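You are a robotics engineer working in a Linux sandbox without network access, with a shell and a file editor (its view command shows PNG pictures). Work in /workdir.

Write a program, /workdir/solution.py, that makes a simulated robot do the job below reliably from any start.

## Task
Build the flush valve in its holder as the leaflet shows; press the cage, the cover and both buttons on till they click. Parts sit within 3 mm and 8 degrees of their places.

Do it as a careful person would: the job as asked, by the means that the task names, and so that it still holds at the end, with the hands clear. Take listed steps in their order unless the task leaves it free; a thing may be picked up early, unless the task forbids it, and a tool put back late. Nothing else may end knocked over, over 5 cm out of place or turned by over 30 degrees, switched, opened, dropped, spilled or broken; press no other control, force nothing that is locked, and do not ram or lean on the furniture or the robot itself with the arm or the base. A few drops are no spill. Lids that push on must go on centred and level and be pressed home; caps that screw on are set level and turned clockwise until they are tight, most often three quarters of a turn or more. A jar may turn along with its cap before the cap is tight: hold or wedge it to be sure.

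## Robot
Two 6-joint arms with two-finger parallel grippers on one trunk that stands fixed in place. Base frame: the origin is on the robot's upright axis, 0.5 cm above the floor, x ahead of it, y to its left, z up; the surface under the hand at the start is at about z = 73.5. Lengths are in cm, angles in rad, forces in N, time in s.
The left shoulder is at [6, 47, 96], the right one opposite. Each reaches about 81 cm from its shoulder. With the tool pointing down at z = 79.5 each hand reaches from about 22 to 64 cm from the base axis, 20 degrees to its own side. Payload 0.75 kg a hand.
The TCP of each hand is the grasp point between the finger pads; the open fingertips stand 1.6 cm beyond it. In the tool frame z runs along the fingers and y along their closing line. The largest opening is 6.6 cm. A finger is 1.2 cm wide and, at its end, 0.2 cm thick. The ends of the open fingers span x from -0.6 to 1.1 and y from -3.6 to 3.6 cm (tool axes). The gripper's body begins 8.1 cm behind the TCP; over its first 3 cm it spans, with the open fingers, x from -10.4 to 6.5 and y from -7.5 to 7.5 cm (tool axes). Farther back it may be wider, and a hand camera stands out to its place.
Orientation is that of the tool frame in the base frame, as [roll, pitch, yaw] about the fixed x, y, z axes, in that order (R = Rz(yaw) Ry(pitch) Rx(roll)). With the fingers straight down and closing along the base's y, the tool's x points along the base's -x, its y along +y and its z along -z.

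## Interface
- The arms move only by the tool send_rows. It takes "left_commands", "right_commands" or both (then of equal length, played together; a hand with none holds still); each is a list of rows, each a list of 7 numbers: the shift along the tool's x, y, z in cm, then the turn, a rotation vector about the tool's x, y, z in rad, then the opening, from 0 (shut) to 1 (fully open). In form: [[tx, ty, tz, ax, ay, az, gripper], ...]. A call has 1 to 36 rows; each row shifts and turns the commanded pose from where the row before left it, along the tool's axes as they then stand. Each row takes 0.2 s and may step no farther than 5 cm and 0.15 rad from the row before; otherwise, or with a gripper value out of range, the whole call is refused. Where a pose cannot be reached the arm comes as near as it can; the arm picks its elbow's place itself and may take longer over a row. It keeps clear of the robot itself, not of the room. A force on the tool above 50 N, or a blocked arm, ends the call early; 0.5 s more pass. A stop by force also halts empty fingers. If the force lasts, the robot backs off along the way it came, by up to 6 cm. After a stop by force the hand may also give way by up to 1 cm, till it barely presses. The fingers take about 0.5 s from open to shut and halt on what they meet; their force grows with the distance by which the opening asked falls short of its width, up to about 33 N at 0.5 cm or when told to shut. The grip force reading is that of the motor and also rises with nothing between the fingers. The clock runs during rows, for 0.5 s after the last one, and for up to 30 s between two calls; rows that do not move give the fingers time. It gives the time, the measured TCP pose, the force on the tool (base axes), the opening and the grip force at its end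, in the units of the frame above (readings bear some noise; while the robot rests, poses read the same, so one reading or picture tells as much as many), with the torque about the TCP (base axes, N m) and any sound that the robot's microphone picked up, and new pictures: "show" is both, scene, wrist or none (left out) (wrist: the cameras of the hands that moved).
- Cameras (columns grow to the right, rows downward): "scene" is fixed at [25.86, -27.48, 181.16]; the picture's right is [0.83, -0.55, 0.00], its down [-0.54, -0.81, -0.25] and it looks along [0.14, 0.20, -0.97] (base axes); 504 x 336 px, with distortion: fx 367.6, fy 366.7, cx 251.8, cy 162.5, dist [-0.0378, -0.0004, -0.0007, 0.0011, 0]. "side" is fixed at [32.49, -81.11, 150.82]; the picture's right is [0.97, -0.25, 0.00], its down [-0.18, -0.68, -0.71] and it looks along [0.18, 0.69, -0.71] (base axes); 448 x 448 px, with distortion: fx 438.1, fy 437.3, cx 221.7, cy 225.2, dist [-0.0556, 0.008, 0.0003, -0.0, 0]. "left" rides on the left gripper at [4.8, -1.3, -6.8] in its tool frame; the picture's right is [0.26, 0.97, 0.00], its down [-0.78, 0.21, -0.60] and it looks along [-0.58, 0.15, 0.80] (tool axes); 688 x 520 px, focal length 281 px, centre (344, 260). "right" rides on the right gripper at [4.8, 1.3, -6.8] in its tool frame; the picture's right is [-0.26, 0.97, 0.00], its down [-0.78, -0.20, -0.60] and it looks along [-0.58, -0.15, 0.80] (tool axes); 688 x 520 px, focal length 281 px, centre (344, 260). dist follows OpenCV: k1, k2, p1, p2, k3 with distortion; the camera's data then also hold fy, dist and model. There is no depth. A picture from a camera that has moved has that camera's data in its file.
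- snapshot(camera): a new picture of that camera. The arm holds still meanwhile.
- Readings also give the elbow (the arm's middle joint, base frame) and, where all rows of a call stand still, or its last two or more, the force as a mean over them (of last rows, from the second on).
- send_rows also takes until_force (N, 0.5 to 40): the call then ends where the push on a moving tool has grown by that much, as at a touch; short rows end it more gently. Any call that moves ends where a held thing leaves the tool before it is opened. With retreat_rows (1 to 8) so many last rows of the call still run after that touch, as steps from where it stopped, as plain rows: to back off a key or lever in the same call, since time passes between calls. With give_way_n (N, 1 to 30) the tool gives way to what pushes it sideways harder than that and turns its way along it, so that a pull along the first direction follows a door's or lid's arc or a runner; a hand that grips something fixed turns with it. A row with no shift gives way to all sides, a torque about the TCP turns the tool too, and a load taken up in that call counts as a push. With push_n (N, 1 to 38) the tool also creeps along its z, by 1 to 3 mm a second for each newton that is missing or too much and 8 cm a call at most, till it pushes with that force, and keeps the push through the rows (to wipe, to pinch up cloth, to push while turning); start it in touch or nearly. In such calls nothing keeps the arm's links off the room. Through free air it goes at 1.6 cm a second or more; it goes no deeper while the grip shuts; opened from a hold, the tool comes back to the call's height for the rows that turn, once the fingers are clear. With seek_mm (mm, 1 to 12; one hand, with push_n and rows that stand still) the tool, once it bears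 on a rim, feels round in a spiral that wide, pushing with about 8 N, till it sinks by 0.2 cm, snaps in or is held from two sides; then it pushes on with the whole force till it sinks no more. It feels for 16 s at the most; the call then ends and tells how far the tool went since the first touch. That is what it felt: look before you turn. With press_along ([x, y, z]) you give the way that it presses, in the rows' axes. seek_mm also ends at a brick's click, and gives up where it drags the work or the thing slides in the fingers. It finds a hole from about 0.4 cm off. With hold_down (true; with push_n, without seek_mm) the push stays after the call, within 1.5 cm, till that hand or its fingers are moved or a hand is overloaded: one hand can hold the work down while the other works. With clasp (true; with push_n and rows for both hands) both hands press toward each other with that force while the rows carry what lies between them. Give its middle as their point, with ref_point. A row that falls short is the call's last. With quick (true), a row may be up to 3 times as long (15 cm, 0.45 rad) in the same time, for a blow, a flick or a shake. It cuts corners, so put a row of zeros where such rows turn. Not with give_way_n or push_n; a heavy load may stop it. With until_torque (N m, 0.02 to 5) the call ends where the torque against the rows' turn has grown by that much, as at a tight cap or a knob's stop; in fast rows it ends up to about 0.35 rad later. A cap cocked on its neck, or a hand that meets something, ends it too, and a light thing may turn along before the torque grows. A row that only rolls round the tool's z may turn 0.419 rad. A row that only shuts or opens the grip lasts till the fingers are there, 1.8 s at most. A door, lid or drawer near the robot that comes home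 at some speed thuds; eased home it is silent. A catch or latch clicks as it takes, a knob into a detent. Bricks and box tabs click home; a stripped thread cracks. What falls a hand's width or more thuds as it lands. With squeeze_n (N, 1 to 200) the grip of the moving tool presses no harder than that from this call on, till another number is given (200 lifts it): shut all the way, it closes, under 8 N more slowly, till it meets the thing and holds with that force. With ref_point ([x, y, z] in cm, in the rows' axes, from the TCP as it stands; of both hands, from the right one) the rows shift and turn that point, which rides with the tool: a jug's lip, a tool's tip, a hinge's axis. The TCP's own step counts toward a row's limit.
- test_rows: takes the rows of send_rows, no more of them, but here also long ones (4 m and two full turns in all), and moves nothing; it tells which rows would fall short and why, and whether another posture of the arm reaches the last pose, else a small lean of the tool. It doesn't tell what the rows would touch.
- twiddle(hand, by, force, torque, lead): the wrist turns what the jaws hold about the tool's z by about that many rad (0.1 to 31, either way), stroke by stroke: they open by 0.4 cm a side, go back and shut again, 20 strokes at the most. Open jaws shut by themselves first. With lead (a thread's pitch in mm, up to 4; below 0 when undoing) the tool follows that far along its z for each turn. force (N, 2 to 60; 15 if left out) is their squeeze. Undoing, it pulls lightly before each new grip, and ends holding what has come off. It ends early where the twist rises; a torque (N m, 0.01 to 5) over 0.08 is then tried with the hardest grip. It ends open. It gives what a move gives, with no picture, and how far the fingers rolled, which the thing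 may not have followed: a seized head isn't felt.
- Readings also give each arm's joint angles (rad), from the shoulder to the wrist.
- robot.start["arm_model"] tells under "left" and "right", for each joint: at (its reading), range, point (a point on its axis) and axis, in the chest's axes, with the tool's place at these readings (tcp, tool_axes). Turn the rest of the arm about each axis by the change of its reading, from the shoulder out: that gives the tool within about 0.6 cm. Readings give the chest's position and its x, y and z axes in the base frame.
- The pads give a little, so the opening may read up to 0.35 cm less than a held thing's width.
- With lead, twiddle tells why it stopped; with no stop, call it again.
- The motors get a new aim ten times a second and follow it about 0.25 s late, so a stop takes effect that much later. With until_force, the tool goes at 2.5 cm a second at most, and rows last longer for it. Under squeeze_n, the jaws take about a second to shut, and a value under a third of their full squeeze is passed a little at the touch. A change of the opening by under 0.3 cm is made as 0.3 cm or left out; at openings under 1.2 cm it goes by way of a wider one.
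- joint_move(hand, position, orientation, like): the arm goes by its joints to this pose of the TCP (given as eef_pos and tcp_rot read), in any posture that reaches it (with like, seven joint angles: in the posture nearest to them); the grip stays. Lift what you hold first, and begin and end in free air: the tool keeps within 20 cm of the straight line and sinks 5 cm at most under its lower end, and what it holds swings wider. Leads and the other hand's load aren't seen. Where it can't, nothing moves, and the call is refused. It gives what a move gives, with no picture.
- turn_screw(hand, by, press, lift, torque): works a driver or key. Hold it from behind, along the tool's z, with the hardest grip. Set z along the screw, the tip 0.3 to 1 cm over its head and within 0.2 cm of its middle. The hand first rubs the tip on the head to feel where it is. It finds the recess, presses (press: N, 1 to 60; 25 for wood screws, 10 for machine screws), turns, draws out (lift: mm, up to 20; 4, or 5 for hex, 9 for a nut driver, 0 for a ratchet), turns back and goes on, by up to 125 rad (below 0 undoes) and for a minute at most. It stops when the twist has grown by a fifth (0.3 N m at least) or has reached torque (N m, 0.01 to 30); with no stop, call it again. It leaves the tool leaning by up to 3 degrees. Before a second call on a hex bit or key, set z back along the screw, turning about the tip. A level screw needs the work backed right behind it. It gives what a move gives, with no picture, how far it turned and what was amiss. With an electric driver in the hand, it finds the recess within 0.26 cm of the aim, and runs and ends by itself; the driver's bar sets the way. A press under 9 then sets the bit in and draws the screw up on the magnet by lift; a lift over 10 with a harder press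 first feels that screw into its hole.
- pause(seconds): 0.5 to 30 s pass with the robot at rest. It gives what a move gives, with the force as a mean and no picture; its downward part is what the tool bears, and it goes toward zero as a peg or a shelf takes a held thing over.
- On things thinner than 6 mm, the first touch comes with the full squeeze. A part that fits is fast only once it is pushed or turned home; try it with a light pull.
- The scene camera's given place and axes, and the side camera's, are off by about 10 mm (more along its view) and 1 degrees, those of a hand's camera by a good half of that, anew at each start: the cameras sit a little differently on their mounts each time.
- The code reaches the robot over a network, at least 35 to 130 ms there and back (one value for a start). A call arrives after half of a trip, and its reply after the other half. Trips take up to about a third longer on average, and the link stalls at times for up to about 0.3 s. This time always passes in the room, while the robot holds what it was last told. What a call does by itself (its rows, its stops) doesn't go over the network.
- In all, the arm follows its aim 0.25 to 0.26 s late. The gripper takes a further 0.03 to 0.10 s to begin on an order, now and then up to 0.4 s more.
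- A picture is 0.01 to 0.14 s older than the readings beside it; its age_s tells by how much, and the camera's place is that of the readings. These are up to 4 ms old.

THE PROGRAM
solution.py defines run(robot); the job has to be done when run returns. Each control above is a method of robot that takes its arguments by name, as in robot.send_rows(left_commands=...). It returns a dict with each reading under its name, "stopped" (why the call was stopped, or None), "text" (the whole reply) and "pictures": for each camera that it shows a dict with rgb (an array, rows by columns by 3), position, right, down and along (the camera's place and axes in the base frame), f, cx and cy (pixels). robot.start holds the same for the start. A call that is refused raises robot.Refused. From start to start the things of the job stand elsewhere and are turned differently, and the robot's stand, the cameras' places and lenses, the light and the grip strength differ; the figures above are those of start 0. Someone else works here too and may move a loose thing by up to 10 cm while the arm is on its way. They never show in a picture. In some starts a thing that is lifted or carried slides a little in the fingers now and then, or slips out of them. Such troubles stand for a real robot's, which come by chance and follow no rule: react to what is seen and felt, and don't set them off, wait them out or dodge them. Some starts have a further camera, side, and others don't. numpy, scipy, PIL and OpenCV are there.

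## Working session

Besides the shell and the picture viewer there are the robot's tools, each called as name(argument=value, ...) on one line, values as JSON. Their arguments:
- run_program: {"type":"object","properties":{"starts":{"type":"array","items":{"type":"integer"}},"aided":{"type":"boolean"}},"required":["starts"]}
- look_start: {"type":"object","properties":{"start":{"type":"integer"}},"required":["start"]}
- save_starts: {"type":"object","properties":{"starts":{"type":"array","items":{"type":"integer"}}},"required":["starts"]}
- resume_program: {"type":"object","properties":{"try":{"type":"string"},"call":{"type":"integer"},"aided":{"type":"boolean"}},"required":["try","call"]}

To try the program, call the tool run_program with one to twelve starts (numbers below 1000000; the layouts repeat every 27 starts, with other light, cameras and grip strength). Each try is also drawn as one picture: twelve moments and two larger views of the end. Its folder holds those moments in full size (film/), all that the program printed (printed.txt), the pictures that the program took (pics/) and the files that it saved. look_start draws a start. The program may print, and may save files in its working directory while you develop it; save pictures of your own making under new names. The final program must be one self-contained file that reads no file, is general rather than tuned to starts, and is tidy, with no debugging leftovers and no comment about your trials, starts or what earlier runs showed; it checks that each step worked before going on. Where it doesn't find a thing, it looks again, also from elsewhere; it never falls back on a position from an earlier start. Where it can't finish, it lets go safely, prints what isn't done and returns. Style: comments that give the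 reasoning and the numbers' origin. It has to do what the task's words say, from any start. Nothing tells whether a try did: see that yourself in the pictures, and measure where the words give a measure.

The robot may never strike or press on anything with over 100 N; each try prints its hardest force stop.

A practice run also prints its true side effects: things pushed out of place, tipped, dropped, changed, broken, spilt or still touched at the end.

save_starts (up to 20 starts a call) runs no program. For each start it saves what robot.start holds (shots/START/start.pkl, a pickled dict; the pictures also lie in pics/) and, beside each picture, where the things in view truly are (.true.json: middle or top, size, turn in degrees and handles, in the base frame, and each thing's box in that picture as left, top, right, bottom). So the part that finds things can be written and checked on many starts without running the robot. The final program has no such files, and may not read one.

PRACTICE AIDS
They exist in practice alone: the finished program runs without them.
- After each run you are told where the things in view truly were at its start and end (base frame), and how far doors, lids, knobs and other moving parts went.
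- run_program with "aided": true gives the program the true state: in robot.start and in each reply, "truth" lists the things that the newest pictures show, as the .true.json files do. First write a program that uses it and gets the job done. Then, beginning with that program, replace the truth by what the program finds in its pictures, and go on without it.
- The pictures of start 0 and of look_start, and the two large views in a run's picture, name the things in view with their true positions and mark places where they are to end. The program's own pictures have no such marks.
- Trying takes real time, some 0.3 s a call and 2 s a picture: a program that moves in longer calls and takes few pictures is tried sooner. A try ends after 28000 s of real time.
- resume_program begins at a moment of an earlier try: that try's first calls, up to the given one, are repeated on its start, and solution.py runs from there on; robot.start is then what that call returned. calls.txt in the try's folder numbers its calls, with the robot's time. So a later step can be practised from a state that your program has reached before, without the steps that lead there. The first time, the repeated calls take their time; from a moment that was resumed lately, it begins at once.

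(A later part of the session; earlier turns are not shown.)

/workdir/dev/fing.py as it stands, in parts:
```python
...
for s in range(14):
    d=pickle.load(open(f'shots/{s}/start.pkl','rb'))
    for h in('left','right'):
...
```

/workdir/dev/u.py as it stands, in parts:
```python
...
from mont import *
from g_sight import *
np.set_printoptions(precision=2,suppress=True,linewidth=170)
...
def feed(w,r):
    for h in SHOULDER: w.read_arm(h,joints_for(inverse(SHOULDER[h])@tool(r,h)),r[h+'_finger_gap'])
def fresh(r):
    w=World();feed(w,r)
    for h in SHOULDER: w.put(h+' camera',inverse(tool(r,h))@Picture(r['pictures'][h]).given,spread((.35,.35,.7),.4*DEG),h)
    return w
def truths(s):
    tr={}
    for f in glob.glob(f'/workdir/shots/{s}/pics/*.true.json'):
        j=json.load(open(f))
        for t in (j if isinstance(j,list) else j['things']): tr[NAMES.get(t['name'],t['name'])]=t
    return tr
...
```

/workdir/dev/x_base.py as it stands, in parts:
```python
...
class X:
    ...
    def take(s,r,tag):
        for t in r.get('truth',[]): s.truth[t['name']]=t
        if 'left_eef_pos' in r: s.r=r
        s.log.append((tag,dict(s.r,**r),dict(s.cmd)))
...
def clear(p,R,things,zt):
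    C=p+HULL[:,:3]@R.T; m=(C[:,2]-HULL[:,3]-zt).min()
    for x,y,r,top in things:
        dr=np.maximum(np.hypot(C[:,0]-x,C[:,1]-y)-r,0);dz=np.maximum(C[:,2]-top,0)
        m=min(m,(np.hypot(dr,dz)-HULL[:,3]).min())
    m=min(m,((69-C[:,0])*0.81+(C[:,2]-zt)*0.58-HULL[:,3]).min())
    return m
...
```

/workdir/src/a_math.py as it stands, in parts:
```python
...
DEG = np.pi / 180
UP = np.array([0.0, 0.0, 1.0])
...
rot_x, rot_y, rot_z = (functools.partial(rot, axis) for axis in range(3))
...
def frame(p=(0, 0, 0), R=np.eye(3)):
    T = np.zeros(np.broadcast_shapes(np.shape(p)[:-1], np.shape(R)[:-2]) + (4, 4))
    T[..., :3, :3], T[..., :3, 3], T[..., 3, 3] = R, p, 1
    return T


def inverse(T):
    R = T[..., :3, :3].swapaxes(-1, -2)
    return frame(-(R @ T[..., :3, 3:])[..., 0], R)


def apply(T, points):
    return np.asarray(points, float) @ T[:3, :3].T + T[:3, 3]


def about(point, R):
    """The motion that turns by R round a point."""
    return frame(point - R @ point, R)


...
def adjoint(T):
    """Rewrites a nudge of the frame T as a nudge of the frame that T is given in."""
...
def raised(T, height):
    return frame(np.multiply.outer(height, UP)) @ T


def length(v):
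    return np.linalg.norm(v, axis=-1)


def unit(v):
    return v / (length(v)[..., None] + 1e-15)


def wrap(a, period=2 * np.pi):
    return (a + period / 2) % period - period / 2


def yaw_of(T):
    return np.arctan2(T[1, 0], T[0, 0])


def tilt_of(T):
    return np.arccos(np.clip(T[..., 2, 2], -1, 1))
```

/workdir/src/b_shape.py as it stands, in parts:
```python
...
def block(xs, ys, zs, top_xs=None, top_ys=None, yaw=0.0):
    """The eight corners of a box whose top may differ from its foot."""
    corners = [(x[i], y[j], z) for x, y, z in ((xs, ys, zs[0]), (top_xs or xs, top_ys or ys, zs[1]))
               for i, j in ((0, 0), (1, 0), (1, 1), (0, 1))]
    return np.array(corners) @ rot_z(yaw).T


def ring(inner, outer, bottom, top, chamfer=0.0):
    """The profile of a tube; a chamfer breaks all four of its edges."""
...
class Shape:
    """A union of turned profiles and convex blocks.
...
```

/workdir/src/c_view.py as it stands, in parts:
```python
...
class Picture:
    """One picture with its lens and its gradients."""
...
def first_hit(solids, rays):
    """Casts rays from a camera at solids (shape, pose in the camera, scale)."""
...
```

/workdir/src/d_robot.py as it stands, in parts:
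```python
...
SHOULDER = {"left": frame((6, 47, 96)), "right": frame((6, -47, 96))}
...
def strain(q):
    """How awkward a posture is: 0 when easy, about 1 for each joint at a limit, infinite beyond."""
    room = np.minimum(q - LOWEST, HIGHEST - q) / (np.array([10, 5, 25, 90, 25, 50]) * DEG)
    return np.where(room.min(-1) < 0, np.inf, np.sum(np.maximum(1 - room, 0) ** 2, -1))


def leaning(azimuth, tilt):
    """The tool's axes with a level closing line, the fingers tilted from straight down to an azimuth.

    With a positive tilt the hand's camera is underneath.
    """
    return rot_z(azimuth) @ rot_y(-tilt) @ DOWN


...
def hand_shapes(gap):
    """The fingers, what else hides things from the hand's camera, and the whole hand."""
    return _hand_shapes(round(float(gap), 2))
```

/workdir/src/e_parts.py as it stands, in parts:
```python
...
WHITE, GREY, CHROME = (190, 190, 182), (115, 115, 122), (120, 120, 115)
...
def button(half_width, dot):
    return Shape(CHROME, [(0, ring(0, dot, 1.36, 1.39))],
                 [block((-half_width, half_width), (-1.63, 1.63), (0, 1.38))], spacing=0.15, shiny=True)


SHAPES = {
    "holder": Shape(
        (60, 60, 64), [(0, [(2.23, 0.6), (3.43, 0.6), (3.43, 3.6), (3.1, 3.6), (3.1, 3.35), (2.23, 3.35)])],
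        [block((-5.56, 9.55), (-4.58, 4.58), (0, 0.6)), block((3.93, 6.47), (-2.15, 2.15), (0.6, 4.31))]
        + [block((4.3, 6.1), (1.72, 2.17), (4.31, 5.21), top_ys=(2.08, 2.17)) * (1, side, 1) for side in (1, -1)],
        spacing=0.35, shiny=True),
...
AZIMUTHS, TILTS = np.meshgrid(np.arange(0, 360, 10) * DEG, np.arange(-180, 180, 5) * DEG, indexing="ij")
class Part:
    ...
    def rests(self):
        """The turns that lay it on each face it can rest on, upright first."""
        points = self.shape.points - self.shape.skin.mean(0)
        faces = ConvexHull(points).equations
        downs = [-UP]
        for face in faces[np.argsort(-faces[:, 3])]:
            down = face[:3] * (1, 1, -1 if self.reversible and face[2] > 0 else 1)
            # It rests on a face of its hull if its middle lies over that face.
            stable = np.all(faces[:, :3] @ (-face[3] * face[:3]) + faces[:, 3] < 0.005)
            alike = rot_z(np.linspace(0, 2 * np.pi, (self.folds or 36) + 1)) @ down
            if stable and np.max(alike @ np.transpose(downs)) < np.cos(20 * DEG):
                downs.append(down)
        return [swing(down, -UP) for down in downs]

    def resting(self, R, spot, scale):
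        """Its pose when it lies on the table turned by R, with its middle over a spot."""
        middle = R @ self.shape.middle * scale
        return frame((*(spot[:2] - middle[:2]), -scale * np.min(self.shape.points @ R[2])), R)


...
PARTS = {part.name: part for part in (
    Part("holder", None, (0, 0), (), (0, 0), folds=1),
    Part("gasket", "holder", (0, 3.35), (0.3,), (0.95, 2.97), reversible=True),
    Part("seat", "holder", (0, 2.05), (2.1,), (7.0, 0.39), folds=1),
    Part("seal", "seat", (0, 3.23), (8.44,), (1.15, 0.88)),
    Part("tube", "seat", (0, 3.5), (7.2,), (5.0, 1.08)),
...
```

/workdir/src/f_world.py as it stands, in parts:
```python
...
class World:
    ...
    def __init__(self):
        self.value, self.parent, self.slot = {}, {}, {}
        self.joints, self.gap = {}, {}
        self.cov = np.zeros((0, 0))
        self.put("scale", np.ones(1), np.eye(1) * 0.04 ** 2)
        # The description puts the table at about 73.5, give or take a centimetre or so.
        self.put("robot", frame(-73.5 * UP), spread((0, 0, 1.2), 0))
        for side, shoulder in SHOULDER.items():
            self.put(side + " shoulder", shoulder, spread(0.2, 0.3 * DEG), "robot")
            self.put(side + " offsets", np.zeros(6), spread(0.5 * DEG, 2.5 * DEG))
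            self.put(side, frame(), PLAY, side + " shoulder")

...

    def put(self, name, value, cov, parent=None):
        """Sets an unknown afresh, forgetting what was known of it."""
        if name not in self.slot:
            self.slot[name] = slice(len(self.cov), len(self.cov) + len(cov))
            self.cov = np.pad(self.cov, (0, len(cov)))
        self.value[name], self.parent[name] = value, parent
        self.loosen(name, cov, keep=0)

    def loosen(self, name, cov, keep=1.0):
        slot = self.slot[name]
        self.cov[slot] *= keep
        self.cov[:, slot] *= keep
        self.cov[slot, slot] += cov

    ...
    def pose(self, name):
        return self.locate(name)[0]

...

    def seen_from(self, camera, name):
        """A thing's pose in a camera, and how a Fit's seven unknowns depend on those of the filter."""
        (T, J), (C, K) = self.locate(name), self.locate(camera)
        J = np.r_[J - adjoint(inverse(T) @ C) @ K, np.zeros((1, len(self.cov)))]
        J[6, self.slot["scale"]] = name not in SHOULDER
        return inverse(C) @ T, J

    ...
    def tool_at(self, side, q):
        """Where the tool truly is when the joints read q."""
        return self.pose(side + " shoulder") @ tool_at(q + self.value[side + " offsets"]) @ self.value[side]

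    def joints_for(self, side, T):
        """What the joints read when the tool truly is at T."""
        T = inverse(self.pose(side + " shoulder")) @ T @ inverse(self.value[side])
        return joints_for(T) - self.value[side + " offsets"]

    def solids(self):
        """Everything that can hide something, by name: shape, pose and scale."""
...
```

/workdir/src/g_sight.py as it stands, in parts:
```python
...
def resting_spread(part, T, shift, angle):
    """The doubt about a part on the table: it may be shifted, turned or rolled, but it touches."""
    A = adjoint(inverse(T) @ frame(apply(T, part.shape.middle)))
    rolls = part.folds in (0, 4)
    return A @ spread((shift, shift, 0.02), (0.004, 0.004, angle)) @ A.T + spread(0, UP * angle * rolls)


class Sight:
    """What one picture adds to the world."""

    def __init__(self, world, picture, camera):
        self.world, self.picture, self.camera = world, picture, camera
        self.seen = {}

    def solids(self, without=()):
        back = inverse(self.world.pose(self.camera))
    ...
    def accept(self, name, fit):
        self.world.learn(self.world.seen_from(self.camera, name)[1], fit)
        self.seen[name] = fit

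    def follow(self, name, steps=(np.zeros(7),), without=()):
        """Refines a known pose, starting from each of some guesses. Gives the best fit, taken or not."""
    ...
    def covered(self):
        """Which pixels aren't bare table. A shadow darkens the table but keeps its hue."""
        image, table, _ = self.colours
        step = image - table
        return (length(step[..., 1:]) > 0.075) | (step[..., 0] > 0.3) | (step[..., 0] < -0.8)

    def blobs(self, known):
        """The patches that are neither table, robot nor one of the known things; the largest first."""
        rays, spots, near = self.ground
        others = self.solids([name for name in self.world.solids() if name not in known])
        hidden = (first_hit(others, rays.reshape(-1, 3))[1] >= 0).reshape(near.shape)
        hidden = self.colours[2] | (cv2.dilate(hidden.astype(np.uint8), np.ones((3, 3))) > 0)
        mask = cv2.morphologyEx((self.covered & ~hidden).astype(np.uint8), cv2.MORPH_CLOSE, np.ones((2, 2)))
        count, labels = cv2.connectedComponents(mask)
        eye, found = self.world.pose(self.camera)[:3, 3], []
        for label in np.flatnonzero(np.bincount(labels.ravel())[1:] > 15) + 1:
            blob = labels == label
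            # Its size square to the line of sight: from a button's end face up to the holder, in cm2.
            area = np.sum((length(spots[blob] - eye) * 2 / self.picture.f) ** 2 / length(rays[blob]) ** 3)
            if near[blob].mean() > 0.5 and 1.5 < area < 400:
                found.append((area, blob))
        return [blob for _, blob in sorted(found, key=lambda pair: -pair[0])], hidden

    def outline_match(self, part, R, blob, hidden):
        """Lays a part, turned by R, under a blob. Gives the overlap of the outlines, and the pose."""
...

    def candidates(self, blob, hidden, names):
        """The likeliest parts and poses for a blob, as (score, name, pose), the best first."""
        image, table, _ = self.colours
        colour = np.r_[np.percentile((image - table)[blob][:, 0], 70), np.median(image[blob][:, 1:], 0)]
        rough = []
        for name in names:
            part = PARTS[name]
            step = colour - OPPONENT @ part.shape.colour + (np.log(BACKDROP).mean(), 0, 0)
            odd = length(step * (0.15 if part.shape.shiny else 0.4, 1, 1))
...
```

View /tmp/a.png

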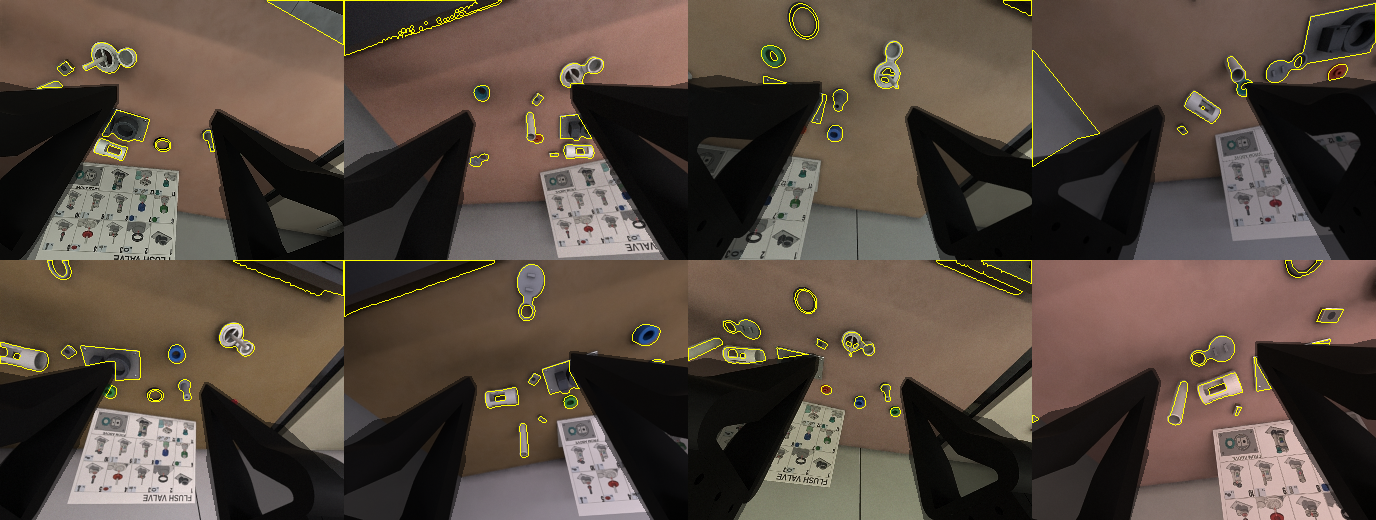

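```bash
cd /workdir && python3 - <<'E'
s=open('src/e_parts.py').read()
s=s.replace('''    return Shape(CHROME, [(0, ring(0, dot, 1.36, 1.39))],
                 [block((-half_width, half_width), (-1.63, 1.63), (0, 1.38))], spacing=0.15, shiny=True)''',
'''    """A box; the dot on top and the pocket below stand a hair proud, so that their edges count."""
    return Shape(CHROME, [(0, ring(0, dot, 1.3, 1.39))],
                 [block((-half_width, half_width), (-1.63, 1.63), (0, 1.38)),
                  block((-0.33, 0.33), (-0.85, 0.85), (-0.001, 0.1))], spacing=0.15, shiny=True)''')
open('src/e_parts.py','w').write(s)
s=open('src/g_sight.py').read()
s=s.replace('''        return (length(step[..., 1:]) > 0.075) | (step[..., 0] > 0.3) | (step[..., 0] < -0.8)
''','''        contrast = np.max([length(step[..., 1:]) / 0.075, step[..., 0] / 0.3, step[..., 0] / -0.8], 0)
        # The blurred fringe of a strong colour doesn't count.
        return contrast > np.maximum(1, 0.35 * cv2.dilate(contrast, np.ones((3, 3))))
''')
s=s.replace('''        mask = cv2.morphologyEx((self.covered & ~hidden).astype(np.uint8), cv2.MORPH_CLOSE, np.ones((2, 2)))
        count, labels = cv2.connectedComponents(mask)
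''','''        mask = cv2.morphologyEx((self.covered & ~hidden).astype(np.uint8), cv2.MORPH_CLOSE, np.ones((3, 3)))
        labels = cv2.connectedComponents(mask)[1]
        rim = mask > cv2.erode(mask, np.ones((3, 3)), borderValue=0)
        cut = rim & (cv2.dilate(hidden.astype(np.uint8), np.ones((3, 3)), borderValue=1) > 0)
''')
s=s.replace('''            if near[blob].mean() > 0.5 and 1.5 < area < 400:''','''            if near[blob].mean() > 0.5 and 1.5 < area < 400 and cut[blob].sum() < 0.15 * rim[blob].sum():''')
s=s[:s.index('    def candidates(')]+'''    def recognise(self, blob, hidden, names):
        """The likeliest part and pose for a blob, as (score, name, pose)."""
        image, table, _ = self.colours
        brightness = np.percentile((image - table)[blob][:, 0], 70) + np.log(BACKDROP).mean()
        hue = muted(np.median(image[blob][:, 1:], 0))
        rough = []
        for name in names:
            part = PARTS[name]
            colour = OPPONENT @ part.shape.colour
            odd = np.hypot(length(hue - muted(colour[1:])), (brightness - colour[0]) * (0.1 if part.shape.shiny else 0.3))
            for k, rest in enumerate(part.rests if odd < 0.42 else ()):
                upright = abs(rest[2, 2]) > 0.999
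                period = 2 * np.pi / ((part.folds or 18) if upright else 1 + part.reversible)
                tries = []
                for yaw in np.arange(0, period - 1e-6, 20 * DEG):
                    if len(tries) < 5 or any(overlap for overlap, _ in tries):
                        tries.append(self.outline_match(part, rot_z(yaw) @ rest, blob, hidden))
                # Things stand upright more often than not.
                rough += [(overlap - odd - 0.1 * (k > 0), name, T) for overlap, T in tries if overlap > 0.45]
        rough.sort(key=lambda entry: -entry[0])
        found, others = [(0, None, None)], self.solids(names)
        for score, name, T in rough[:16]:
            if score > max(rough[0][0] - 0.2, 0.3):
                self.world.put("guess", T, resting_spread(PARTS[name], T, 0.3, 12 * DEG))
                found.append((0.5 * score + self.fit("guess", SHAPES[name], others).merit, name, T))
        return max(found, key=lambda entry: entry[0])

    def search(self):
        """Looks for the missing parts among what the known ones don't explain."""
        world = self.world
        tried = []
        while world.missing:
            unseen = [name for name in PARTS if name in world.missing or world.loose(name) and name not in self.seen]
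            blobs, hidden = self.blobs([name for name in world.things if name not in unseen])
            for blob in blobs:
                if any(np.sum(blob & old) > 0.8 * np.sum(blob | old) for old in tried):
                    continue
                tried.append(blob)
                score, name, T = self.recognise(blob, hidden, unseen)
                # Right guesses score 1 to 1.3. A part believed to lie elsewhere needs a better score than it had.
                if score > 0.95 and (name in world.missing or score > world.trust[name] + 0.05):
                    world.put(name, T, resting_spread(PARTS[name], T, 0.3, 12 * DEG))
                    fit = self.fit(name, SHAPES[name], self.solids(unseen))
                    self.settle(name, fit)
                    world.trust[name] = score
                    world.missing.discard(name)
                    break
            else:
                return

    def settle(self, name, fit):
        """Enters a new find. Its place came from this picture, so it says nothing about the camera's."""
        world = self.world
        world.loosen(name, resting_spread(PARTS[name], world.value[name], 10, 0))
        J = world.seen_from(self.camera, name)[1]
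        fit.pull = np.linalg.solve(np.eye(7) + fit.information @ (J @ world.cov @ J.T + fit.slack),
                                   fit.information @ fit.step + fit.pull)
        self.accept(name, fit)
'''
s=s.replace('''class Sight:''','''def muted(hue):
    """Cameras differ most in how strong a strong colour comes out, so those are all made alike."""
    return unit(hue) * 0.7 * np.tanh(length(hue) / 0.7)


class Sight:''')
open('src/g_sight.py','w').write(s)
s=open('src/f_world.py').read()
s=s.replace('''        self.joints, self.gap = {}, {}
''','''        self.joints, self.gap = {}, {}
        self.missing, self.trust = set(PARTS), {}
''')
s=s.replace('''    def put(self''','''    def loose(self, name):
        return name != "holder" and self.parent.get(name) is None

    def put(self''')
open('src/f_world.py','w').write(s)
s=open('src/e_parts.py').read()
s=s.replace("        for face in faces[np.argsort(-faces[:, 3])]:","        for face in faces[np.argsort(-faces[:, 3])] if self.host else ():")
open('src/e_parts.py','w').write(s)
E
cat > /tmp/l.py <<'E'
import sys; sys.path[:0]=['/workdir/dev']
from u import *
L=pickle.load(open('runs/004_start10/log.pkl','rb'));tr=truths(10)
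w=fresh(L[0][1])
for i,(tag,r,_) in enumerate(L[:72]):
    feed(w,r)
    for h in SHOULDER:
        if h not in r.get('pictures',{}): continue
        t=time.time();si=Sight(w,Picture(r['pictures'][h]),h+' camera');out=[]
        if i<11: f=si.follow(h);out.append(f'fing {f.support:.2f}/{f.surprise:.1f}')
        eye=w.pose(h+' camera')[:3,3]
        for n in sorted(w.things,key=lambda n:length(w.pose(n)[:3,3]-eye)/SHAPES[n].radius):
            f=si.follow(n)
            if f.support and (f.merit<.55 or f.surprise>3.5): out.append(f'{n} {f.support:.2f}/{f.surprise:.1f}/{f.amount:.0f}')
            if n in si.seen: w.missing.discard(n)
            elif f.amount>25 and w.loose(n): w.missing.add(n)
        m=set(w.missing);si.search()
        print(i,h[0],len(si.seen),', '.join(out),'| new',[(n,round(float(w.trust[n]),2)) for n in m-w.missing],round(w.scale,3),round(time.time()-t,1))
B=inverse(w.pose('robot'));print(B[2,3])
for n in w.things:
    if n in tr: print(n,apply(B@w.pose(n),SHAPES[n].middle*w.scale)-tr[n]['centre'],round(yaw_of(w.pose(n))/DEG-tr[n]['yaw'],1),round(tilt_of(w.pose(n))/DEG,1))
for h in SHOULDER: print(w.value[h+' offsets']/DEG)
E
python3 /tmp/l.py
```

```text
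0 l 6 fing 0.67/2.7 | new [('green float', 1.1), ('big button', 1.14), ('blue float', 1.2), ('gasket', 1.18), ('seat', 1.16)] 1.03 3.4
0 r 7 fing 0.68/2.2 | new [('funnel', 1.19), ('small button', 1.21)] 1.034 1.1
1 l 3 fing 0.89/1.0 | new [] 1.031 0.2
2 l 4 fing 0.91/0.9 | new [('tube', 1.33)] 1.033 1.1
3 l 4 fing 0.95/1.1 | new [] 1.031 0.2
4 l 4 fing 0.95/0.8 | new [] 1.03 0.2
5 l 5 fing 0.72/4.4 | new [('seal', 1.18)] 1.03 0.2
6 l 4 fing 0.88/1.4 | new [] 1.03 0.2
7 r 1 fing 0.96/0.6 | new [] 1.03 0.6
8 r 1 fing 0.96/0.8 | new [] 1.03 0.5
9 r 1 fing 0.95/0.9 | new [] 1.03 0.5
10 r 1 fing 0.93/1.2 | new [] 1.03 0.5
11 r 1  | new [('cover', 1.07)] 1.031 1.5
12 r 0  | new [] 1.031 0.4
14 l 5  | new [('cage', 1.04)] 1.036 1.2
15 l 3  | new [] 1.034 0.2
16 l 4  | new [] 1.034 0.2
17 l 3  | new [] 1.034 0.2
18 l 3  | new [] 1.035 0.2
19 l 5  | new [] 1.034 0.2
20 l 9 small button 0.54/0.5/29 | new [] 1.034 0.2
21 l 12  | new [('holder', 1.13)] 1.034 0.6
22 l 5  | new [] 1.034 0.2
23 l 1  | new [] 1.034 0.2
24 l 1  | new [] 1.034 0.2
25 l 1  | new [] 1.034 0.3
26 l 5  | new [] 1.034 0.2
27 l 11  | new [] 1.034 0.3
28 l 9  | new [] 1.033 0.2
29 l 2 small button 0.35/0.7/46 | new [] 1.033 0.2
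30 l 4  | new [] 1.033 0.2
31 l 5  | new [] 1.034 0.2
32 l 2 blue float 0.12/0.5/183 | new [] 1.034 0.2
33 l 9 blue float 0.09/0.1/206 | new [] 1.034 0.3
34 l 1 blue float 0.09/0.4/209 | new [] 1.034 0.2
35 l 4  | new [] 1.034 0.2
36 l 2 cage 0.80/3.7/391 | new [] 1.034 0.2
37 l 2  | new [] 1.033 0.2
38 l 7 blue float 0.11/0.2/123 | new [('blue float', 1.25)] 1.034 0.6
39 l 7  | new [] 1.034 0.2
40 l 6  | new [] 1.034 0.2
41 l 5  | new [] 1.034 0.2
42 l 6  | new [] 1.034 0.2
43 l 6  | new [] 1.034 0.2
45 r 4 big button 0.69/3.7/137 | new [] 1.034 1.3
46 r 8 small button 0.29/0.6/54, funnel 0.08/1.0/34 | new [] 1.034 0.3
47 r 6 cover 0.50/0.6/276 | new [] 1.034 0.2
48 r 2  | new [] 1.034 0.2
49 r 1  | new [] 1.034 0.2
50 r 3  | new [] 1.034 0.2
51 r 6  | new [] 1.034 0.2
52 r 10 small button 0.55/2.9/82 | new [] 1.034 0.4
53 r 7  | new [('pipe', 1.08)] 1.034 0.8
54 r 3  | new [] 1.034 0.1
55 r 3  | new [] 1.034 0.1
56 r 3 small button 0.56/2.6/106 | new [] 1.034 0.1
57 r 5 pipe 0.34/1.6/28 | new [] 1.034 0.2
58 r 3 cover 0.61/3.5/297, pipe 0.77/4.3/161 | new [] 1.034 0.1
59 r 4 pipe 0.25/0.9/38, small button 0.46/1.1/36 | new [] 1.034 0.2
60 r 3 pipe 0.34/2.8/122 | new [] 1.034 0.2
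61 r 8  | new [] 1.034 0.3
62 r 3 green float 0.78/3.7/77 | new [] 1.034 0.2
63 r 4 cover 0.49/1.8/60, small button 0.63/3.9/119 | new [] 1.034 0.2
64 r 7  | new [] 1.034 0.2
65 r 5 cover 0.54/2.3/80, funnel 0.91/3.6/57 | new [] 1.034 0.2
66 r 6 pipe 0.32/4.6/52 | new [] 1.034 0.2
67 r 8  | new [] 1.034 0.3
68 r 8  | new [] 1.034 0.2
69 r 8  | new [] 1.034 0.2
70 r 8  | new [] 1.034 0.2
71 r 7  | new [] 1.034 0.2
74.13625407370961
gasket [-0.41  0.17 -0.2 ] 189.1 0.1
seat [-0.34  0.1  -0.1 ] -0.3 0.1
seal [-0.43  0.12 -0.16] 25.2 0.3
tube [-0.41  0.17 -0.21] -39.1 0.1
green float [-0.39  0.09 -0.13] -43.6 0.1
blue float [ 3.56  7.75 -0.18] -170.0 0.3
cage [-0.42  0.12 -0.1 ] -205.7 89.8
pipe [-0.84 -0.24 -0.08] 125.7 0.3
cover [-0.34  0.16 -0.15] 0.3 0.5
funnel [-0.44  0.14 -0.14] 170.9 0.1
big button [-0.35  0.12 -0.17] 180.5 0.3
small button [-0.37  0.18 -0.19] 179.6 0.1
[-0.11  0.45  0.26  0.85 -0.04 -3.24]
[ 0.09  0.09 -0.01 -0.15 -0.54  0.44]
```

```bash
cd /workdir && cat > src/h_plan.py <<'E'
from g_sight import *  #DEV


# ---------------------------------------------------------------------------
# Planning: which hand takes a part how, where it changes its grip, from where
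# the other hand watches, and the way through the air.
# ---------------------------------------------------------------------------
OTHER = {"left": "right", "right": "left"}
# Costs are in the units of strain(); setting a part down and taking it again is worth this many.
REGRIP = 2.0


def crowding(distance, least, ample):
    """0 with ample room, 1 at the least that will do, infinite below."""
    return np.where(distance < least, np.inf, (np.maximum(ample - distance, 0) / (ample - least)) ** 2)


def backed_off(T, share=1.0):
    """A tool pose on the way to or from a grip: up, and back along the fingers."""
    return raised(T @ frame(-4 * share * UP), 3 * share)


def lowest(poses, points):
    """The heights of a frame's points over the table, for a stack of its poses."""
    return poses[..., 2, :3] @ points.T + poses[..., 2, 3:]


class Planner:
    def __init__(self, world):
        self.world = world
        self.table = []

    def obstacles(self, without=()):
        """Surface points of the things that aren't in a hand."""
        world = self.world
        return np.concatenate([np.empty((0, 3))] + [
            apply(world.pose(name), SHAPES[name].skin * world.scale) for name in world.things
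            if name not in without and world.parent[name] not in SHOULDER])

    def arm_points(self, side):
        return np.concatenate([apply(T, shape.skin) for name, (shape, T, _) in self.world.solids().items()
                               if name.startswith(side)])

    def grips(self, part):
        """The tool in the part's frame, for each azimuth and tilt."""
        return frame(part.grip_point * self.world.scale, leaning(AZIMUTHS, TILTS)) @ frame(-PAD)

    def opening(self, half_width):
        return min(2 * half_width * self.world.scale + 1.8, WIDEST)

    @functools.lru_cache(maxsize=None)
    def grip_costs(self, part):
        """Infinite where anything but the pads would touch the part."""
        costs, grips = np.full(AZIMUTHS.shape, np.inf), self.grips(part)
        square = np.abs(wrap(AZIMUTHS, 90 * DEG)) < DEG
        for half_width in np.unique(part.half_widths):
            these = (part.half_widths == half_width) & (square | (not part.boxy))
            hand = hand_shapes(2 * half_width * self.world.scale + 0.6)[2]
            costs[these] = np.where(hand.distance(grips[these], part.shape.skin * self.world.scale) > 0.22, 0, np.inf)
        return costs

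    def reach_costs(self, side, part, pose, obstacles=None, heights=(0.0,)):
        """The cost of each grip on a part at a pose, and at heights above it."""
        tools = pose @ self.grips(part)
        costs = self.grip_costs(part) + np.max(
            [strain(self.world.joints_for(side, T)) for T in (tools, raised(tools, heights[-1]), backed_off(tools))], 0)
        # With the camera on top the hand hides the work from the other one.
        costs += 0.5 * (tools[..., 2, 0] > 0.2)
        for half_width in np.unique(part.half_widths):
            hand = hand_shapes(self.opening(half_width))[2]
            these = (part.half_widths == half_width) & np.isfinite(costs)
            # Only the fingertips may come close to the table.
            room = lowest(tools[these], hand.corners) + np.where(hand.corners[:, 2] > 1, 0.7, 0)
            costs[these] += crowding(room.min(-1), 0.8, 1.0) * 0.1 + crowding(room[:, 16:].min(-1), 0.8, 3)
            these &= np.isfinite(costs)
            if obstacles is not None and these.any():
                near = obstacles[length(obstacles - pose[:3, 3]) < 26]
                stations = [raised(tools[these], h) for h in heights] + [backed_off(tools[these], s) for s in (0.4, 1)]
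                costs[these] += 2 * crowding(np.min([hand.distance(T, near) for T in stations], 0), 0.3, 2.5)
        return costs

    def free_spots(self, part):
        """Roomy places on the table to set a part down: near either arm, and between them."""
        spots = np.stack(np.meshgrid(np.arange(26, 56, 2.0), np.arange(-40, 41, 2.0)), -1).reshape(-1, 2)
        known = ConvexHull(self.table).equations
        spots = spots[np.max(spots @ known[:, :2].T + known[:, 2], 1) < 0]
        others = self.obstacles((part.name,))[::3, :2]
        room = np.array([length(others - spot).min() for spot in spots])
        room -= length((part.shape.skin - part.shape.middle)[:, :2]).max()
        picks = {int(np.argmax(np.minimum(room, 7) - 0.25 * length(spots - wish) - 99 * (room < 2)))
                 for wish in ((30, 0), (36, 12), (36, -12), (38, 26), (38, -26))}
        return spots[[k for k in picks if room[k] >= 2]]

    def next_move(self, part, goal, penalties):
        """The first leg of the cheapest way to the goal: side, grip, and where that leg ends.

        It ends at the goal itself, or where the part is set down to be taken differently.
        """
        world, sides = self.world, list(SHOULDER)
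        obstacles = self.obstacles((part.name,))

        def costs(pose, *more):
            return np.array([self.reach_costs(side, part, pose, *more) for side in sides])

        if part.reversible:
            # Of a lying part's two like ends, the one nearer to the robot is to go up.
            T = world.pose(part.name)
            nearest = min((S[:3, 3] for S in SHOULDER.values()), key=lambda p: length(p - T[:3, 3]))
            if T[:3, 2] @ (nearest - T[:3, 3]) < 0:
                world.relabel(part.name, about(part.shape.middle * world.scale, rot_x(np.pi)))
        start = costs(world.pose(part.name), obstacles) + penalties
        # Fitting needs more care than fetching. Turns that leave the part looking the same will do.
        exact = 1.5 * costs(goal, obstacles, np.linspace(0.8, part.entries[0] + 2.5, 3))
        turns = np.arange(0, len(AZIMUTHS), len(AZIMUTHS) // (part.folds or len(AZIMUTHS)))
        turned = np.array([np.roll(exact, -k, 1) for k in turns])
        stops = []
        if np.min(start + turned.min(0)) > start.min() + exact.min() + REGRIP or not np.isfinite(start.min()):
            upright = tilt_of(world.pose(part.name)) < 0.3
            stops = [part.resting(rot_z(yaw) @ rest, spot, world.scale) for spot in self.free_spots(part)
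                     for rest in part.rests[:1 if upright else None] for yaw in np.arange(12) * 30 * DEG]
        tables, checked = [costs(T) for T in stops], set()
        while True:
            # Cost to go for each grip, over up to three stops; obstacles are only checked on the best route.
            layers = [turned.min(0)]
            for _ in range(3 if stops else 0):
                layers.append(np.min([c + np.min(c + layers[-1]) + REGRIP for c in tables], 0))
            depth, *grip = np.unravel_index(np.argmin(start + layers), np.shape(layers))
            first = grip = tuple(grip)
            if not np.isfinite(start[first] + layers[depth][first]):
                return None
            route = []
            for layer in layers[:depth][::-1]:
                route.append(int(np.argmin([c[grip] + np.min(c + layer) for c in tables])))
                grip = np.unravel_index(np.argmin(tables[route[-1]] + layer), layer.shape)
            if checked.issuperset(route):
                break
            for k in set(route) - checked:
                tables[k] = costs(stops[k], obstacles)
            checked.update(route)
        note("plan", part.name, sides[first[0]], "tilt", round(TILTS[first[1:]] / DEG), "stops", depth, "costs", start[first], layers[depth][first])  #DEV
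        end = stops[route[0]] if route else goal @ frame(R=rot_z(AZIMUTHS[turns[turned[(slice(None), *first)].argmin()], 0]))
        return sides[first[0]], first[1:], end, not route

    def vantage(self, side, point, distances, slopes, busy=(), watched=None):
        """A tool pose from which the hand's camera sees a point between its open fingers.

        slopes are the tool's tilts to try; busy are poses that the other hand will take.
        """
        world = self.world
        bearing = np.arctan2(*(point - world.pose(side + " shoulder")[:3, 3])[1::-1])
        azimuth, tilt, distance = (a.ravel() for a in np.meshgrid(bearing + np.arange(-75, 76, 15) * DEG, slopes, distances))
        mount = world.value[side + " camera"]
        tools = frame(point, leaning(azimuth, tilt)) @ frame(-mount[:3, 3] - np.outer(distance, mount[:3, 2]))
        hand = hand_shapes(WIDEST)[2]
        costs = strain(world.joints_for(side, tools)) + 0.1 * distance + 0.5 * np.abs(tilt - slopes[0])
        costs += crowding(np.minimum(hand.distance(tools, self.obstacles()), lowest(tools, hand.corners).min(-1)), 2.5, 5)
        solids = [solid for name, solid in world.solids().items() if name in PARTS and world.loose(name)]
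        if len(busy):
            costs += crowding(hand.distance(tools, np.concatenate([apply(T, hand.skin) for T in busy])), 4, 7)
            # Two views tell most when they cross squarely.
            costs += 1.5 * (unit(tools[:, :2, 1]) @ unit(busy[0][:2, 1])) ** 2
            solids += [(shape, busy[0], 1) for shape in hand_shapes(world.gap[OTHER[side]])[:2]]
        for k in np.flatnonzero(np.isfinite(costs)) if watched is not None else ():
            back = inverse(tools[k] @ mount)
            costs[k] += 4 * np.mean(first_hit([(s, back @ T, scale) for s, T, scale in solids], apply(back, watched))[0] < 0.9)
        return tools[costs.argmin()] if np.isfinite(costs.min()) else None

    def way(self, side, goal):
        """Joint angles from here to a goal: all joints turn evenly, and the shoulder lifts the hand over things."""
        world, start = self.world, self.world.joints[side]
        count = 3 + int(np.max(np.abs(goal - start) * (60, 60, 45, 15, 20, 10)) / 2.5)
        lifts = np.arange(16) * 0.04
        q = np.linspace(start, goal, count)[:, None] - np.outer(lifts, np.eye(6)[1])
        tools = world.tool_at(side, q.reshape(-1, 6))
        things, arm = self.obstacles(), self.arm_points(OTHER[side])
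        bodies = [(hand_shapes(max(world.gap[side], 0))[2], tools)]
        for name in world.things:
            if world.parent[name] == side:
                skin = SHAPES[name].skin * world.scale
                bodies.append((Shape(BLACK, blocks=[block(*zip(skin.min(0), skin.max(0)))]), tools @ world.value[name]))
        room = np.min([[shape.distance(T, things), shape.distance(T, arm) - 2, lowest(T, shape.corners).min(-1)]
                       for shape, T in bodies], (0, 1)).reshape(count, -1)
        toll = 1 + lifts + 3 * np.maximum(3.5 - room, 0) ** 3
        # Cheapest path through the grid of progress and lift; climbing passes every lift on the way.
        level = np.arange(len(lifts))
        total, choices = np.where(level == 0, 0, np.inf), []
        for column in toll:
            summed = np.cumsum(column) - column / 2
            options = total + np.abs(summed[:, None] - summed) + (column[:, None] + column) / 2
            choices.append(options.argmin(1))
            total = options.min(1)
        cells, leave = [], 0
        for k in range(count - 1, -1, -1):
            enter = choices[k][leave]
            cells += [(k, j) for j in np.linspace(leave, enter, abs(enter - leave) + 1).astype(int)]
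            leave = enter
        index = tuple(np.transpose(cells[::-1]))
        return q[index], room[index][1:-1].min()
E
python3 - <<'E'
s=open('src/f_world.py').read()
s=s.replace('''    def seen_from(''','''    def relabel(self, name, motion):
        """Swaps a part's frame for another in which the part looks the same."""
        self.value[name] = self.value[name] @ motion
        slot, A = self.slot[name], adjoint(inverse(motion))
        self.cov[slot] = A @ self.cov[slot]
        self.cov[:, slot] = self.cov[:, slot] @ A.T

    def seen_from(''')
open('src/f_world.py','w').write(s)
s=open('src/a_math.py').read()
s+='''def note(*a): print(*[np.round(x, 2) if isinstance(x, (float, np.floating, np.ndarray)) else x for x in a])  #DEV
'''
open('src/a_math.py','w').write(s)
E
sed -i 's/from g_sight import/from h_plan import/' dev/u.py
cat > dev/tplan.py <<'E'
from u import *
import h_plan
out=[];h_plan.note=lambda *a: out.append(f"{a[2][0]}{a[4]}({a[8]:.1f}+{a[9]:.1f})")
for s in map(int,sys.argv[1:]):
    r=pickle.load(open(f'shots/{s}/start.pkl','rb'));tr=truths(s)
    f=f'/tmp/w{s}.pkl'
    if not os.path.exists(f):
        w=fresh(r)
        for h in SHOULDER:
            si=Sight(w,Picture(r['pictures'][h]),h+' camera');si.follow(h)
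            for n in w.things: si.follow(n)
            si.search()
        pickle.dump(w,open(f,'wb'))
    w=pickle.load(open(f,'rb'))
    for n in PARTS:
        if n=='holder':
            if n in w.missing: w.put(n,frame((46,2,0),rot_z(-np.pi/2)),np.eye(6))
        elif n=='cage':
            R=w.pose(n)[:3,:3] if n not in w.missing else rot_z(s*2.)@PARTS[n].rests[1]
            w.put(n,PARTS[n].resting(R,np.array(tr[n]['centre']),w.scale),np.eye(6))
        else: w.put(n,PARTS[n].resting(rot_z(tr[n]['yaw']*DEG),np.array(tr[n]['centre']),w.scale),np.eye(6))
    pl=Planner(w);pl.table=[w.pose(n)[:2,3] for n in list(PARTS)+list(SHOULDER)];t=time.time();out.clear()
    for n,p in list(PARTS.items())[1:]:
        goal=w.pose(p.host)@frame(p.place*w.scale);out.append(n[:5])
        for k in range(4):
            m=pl.next_move(p,goal,0)
            if m is None: out.append('NONE');break
            if m[3]: break
            w.put(n,m[2],np.eye(6))
        w.put(n,inverse(w.pose('holder'))@goal,np.eye(6),'holder')
    print(s,'?'*('holder' in w.missing)+'c'*('cage' in w.missing),round(time.time()-t),' '.join(out))
E
python3 dev/tplan.py 0 1 2 3 4 5 6 & python3 dev/tplan.py 7 8 9 10 11 12 13; wait
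```

```text
7 ?c 2 gaske l15(0.0+1.6) seat l30(0.0+0.0) seal r35(0.0+1.1) tube l20(0.0+0.6) green l25(0.0+0.8) blue  l20(0.0+0.3) cage r95(0.2+1.6) pipe r35(0.0+0.0) cover r25(0.1+1.9) funne r20(0.0+0.4) big b l30(1.6+2.2) small r30(0.3+1.7)
8 ? 2 gaske r25(0.0+2.0) seat l20(0.0+0.0) seal l35(0.0+1.2) tube l20(0.0+0.7) green l30(0.0+0.9) blue  l40(0.0+0.5) cage r-80(0.0+1.8) pipe r45(0.0+0.0) cover r30(0.0+1.8) funne r50(0.2+0.5) big b r40(0.1+2.8) small l30(2.0+1.5)
9 ? 2 gaske l15(0.0+1.7) seat l35(0.1+0.0) seal l35(0.0+1.2) tube l20(0.0+0.7) green l30(0.0+0.9) blue  l20(0.0+0.4) cage r90(1.0+2.0) pipe r50(0.0+0.0) cover r35(0.0+1.8) funne r25(0.0+0.5) big b l30(2.0+1.4) small r40(0.0+1.9)
10 ?c 2 gaske l15(0.0+1.6) seat l20(0.0+0.0) seal l25(0.0+1.1) tube l40(0.0+0.6) green l25(0.0+0.8) blue  l20(0.0+0.3) cage r85(0.6+0.9) pipe r35(0.0+0.0) cover r40(0.0+2.0) funne l50(0.8+0.5) big b r30(0.6+1.8) small r30(0.0+1.8)
11 ? 2 gaske l15(0.0+1.7) seat l25(0.0+0.0) seal l45(0.8+1.1) tube l35(0.0+0.7) green l30(0.0+0.9) blue  l20(0.0+0.4) cage r75(1.9+0.9) pipe r45(0.0+0.0) cover r25(0.1+2.0) funne r30(0.7+0.5) big b r35(0.0+1.5) small r30(0.1+1.7)
12 ? 2 gaske l15(0.0+1.7) seat l25(0.0+0.0) seal l40(0.2+1.3) tube l20(0.0+0.7) green NONE blue  l20(0.0+0.4) cage r80(0.0+0.9) pipe r50(0.0+0.0) cover r35(0.0+1.8) funne r25(0.0+0.5) big b r35(0.5+1.5) small r30(0.0+1.7)
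13 ?c 2 gaske l15(0.0+1.7) seat l30(0.1+0.0) seal l20(0.0+1.1) tube l50(0.0+0.7) green l30(0.0+0.9) blue  l25(0.0+0.4) cage r80(0.4+0.9) pipe r45(0.0+0.0) cover l20(0.1+1.8) funne r25(0.0+0.5) big b r35(1.0+1.5) small l25(0.2+1.5)
0 ?c 2 gaske l15(0.0+1.6) seat l25(0.0+0.0) seal l20(0.0+1.0) tube l45(0.0+0.6) green NONE blue  l20(0.0+0.3) cage r80(0.0+0.8) pipe r50(0.0+0.0) cover r25(0.1+2.2) funne r25(0.0+0.4) big b r-30(0.5+2.3) small r30(0.2+1.7)
1 ?c 4 gaske l15(0.0+1.7) seat l25(0.0+0.0) seal l20(0.0+1.1) tube l55(0.0+0.7) green l30(0.0+0.8) blue  l20(0.0+0.4) cage r125(0.8+2.9) r80(0.0+0.8) pipe r40(0.0+0.0) cover r30(0.4+2.8) funne r25(0.0+0.5) big b r35(0.3+1.5) small r25(0.4+2.0)
2 ? 2 gaske l15(0.0+1.7) seat l20(0.0+0.0) seal r30(0.2+1.5) tube l20(1.7+0.7) green r35(0.1+0.9) blue  l40(0.5+0.4) cage r80(0.1+0.9) pipe r40(0.0+0.0) cover r35(0.3+2.4) funne r25(0.0+0.5) big b r35(0.0+1.5) small r30(0.6+1.7)
3 ? 4 gaske l15(0.0+1.7) seat l45(0.0+0.0) seal r40(0.4+1.3) tube l25(0.0+0.7) green l25(0.0+0.9) blue  l20(0.0+0.4) cage NONE pipe r40(0.0+0.0) cover r40(0.0+1.9) funne r25(0.0+0.5) big b r45(2.2+2.7) small NONE
4 ? 2 gaske l15(0.0+1.7) seat l35(0.0+0.0) seal l25(0.0+1.1) tube l60(0.0+0.6) green l25(0.0+0.8) blue  l20(0.0+0.3) cage r85(0.4+1.0) pipe r40(0.0+0.0) cover r25(0.7+2.1) funne r25(0.0+0.4) big b r40(0.0+2.9) small r30(0.0+1.8)
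5 ? 3 gaske l15(0.0+1.7) seat l20(0.0+0.0) seal l25(0.0+1.1) tube l25(0.0+0.7) green l30(0.0+0.8) blue  l20(0.0+0.3) cage r100(0.7+1.7) pipe r60(0.0+0.0) cover l25(0.0+1.9) funne r25(0.0+0.5) big b NONE small r45(2.3+3.7) l35(0.0+1.5)
6  1 gaske l30(0.0+2.0) seat l35(0.0+0.0) seal l40(0.0+1.5) tube r30(0.0+0.7) green r30(0.0+0.9) blue  l45(0.0+0.6) cage r80(0.3+0.9) pipe r40(0.0+0.0) cover r35(0.5+1.9) funne r15(0.0+0.5) big b r35(0.1+2.4) small r25(0.4+1.7)
```

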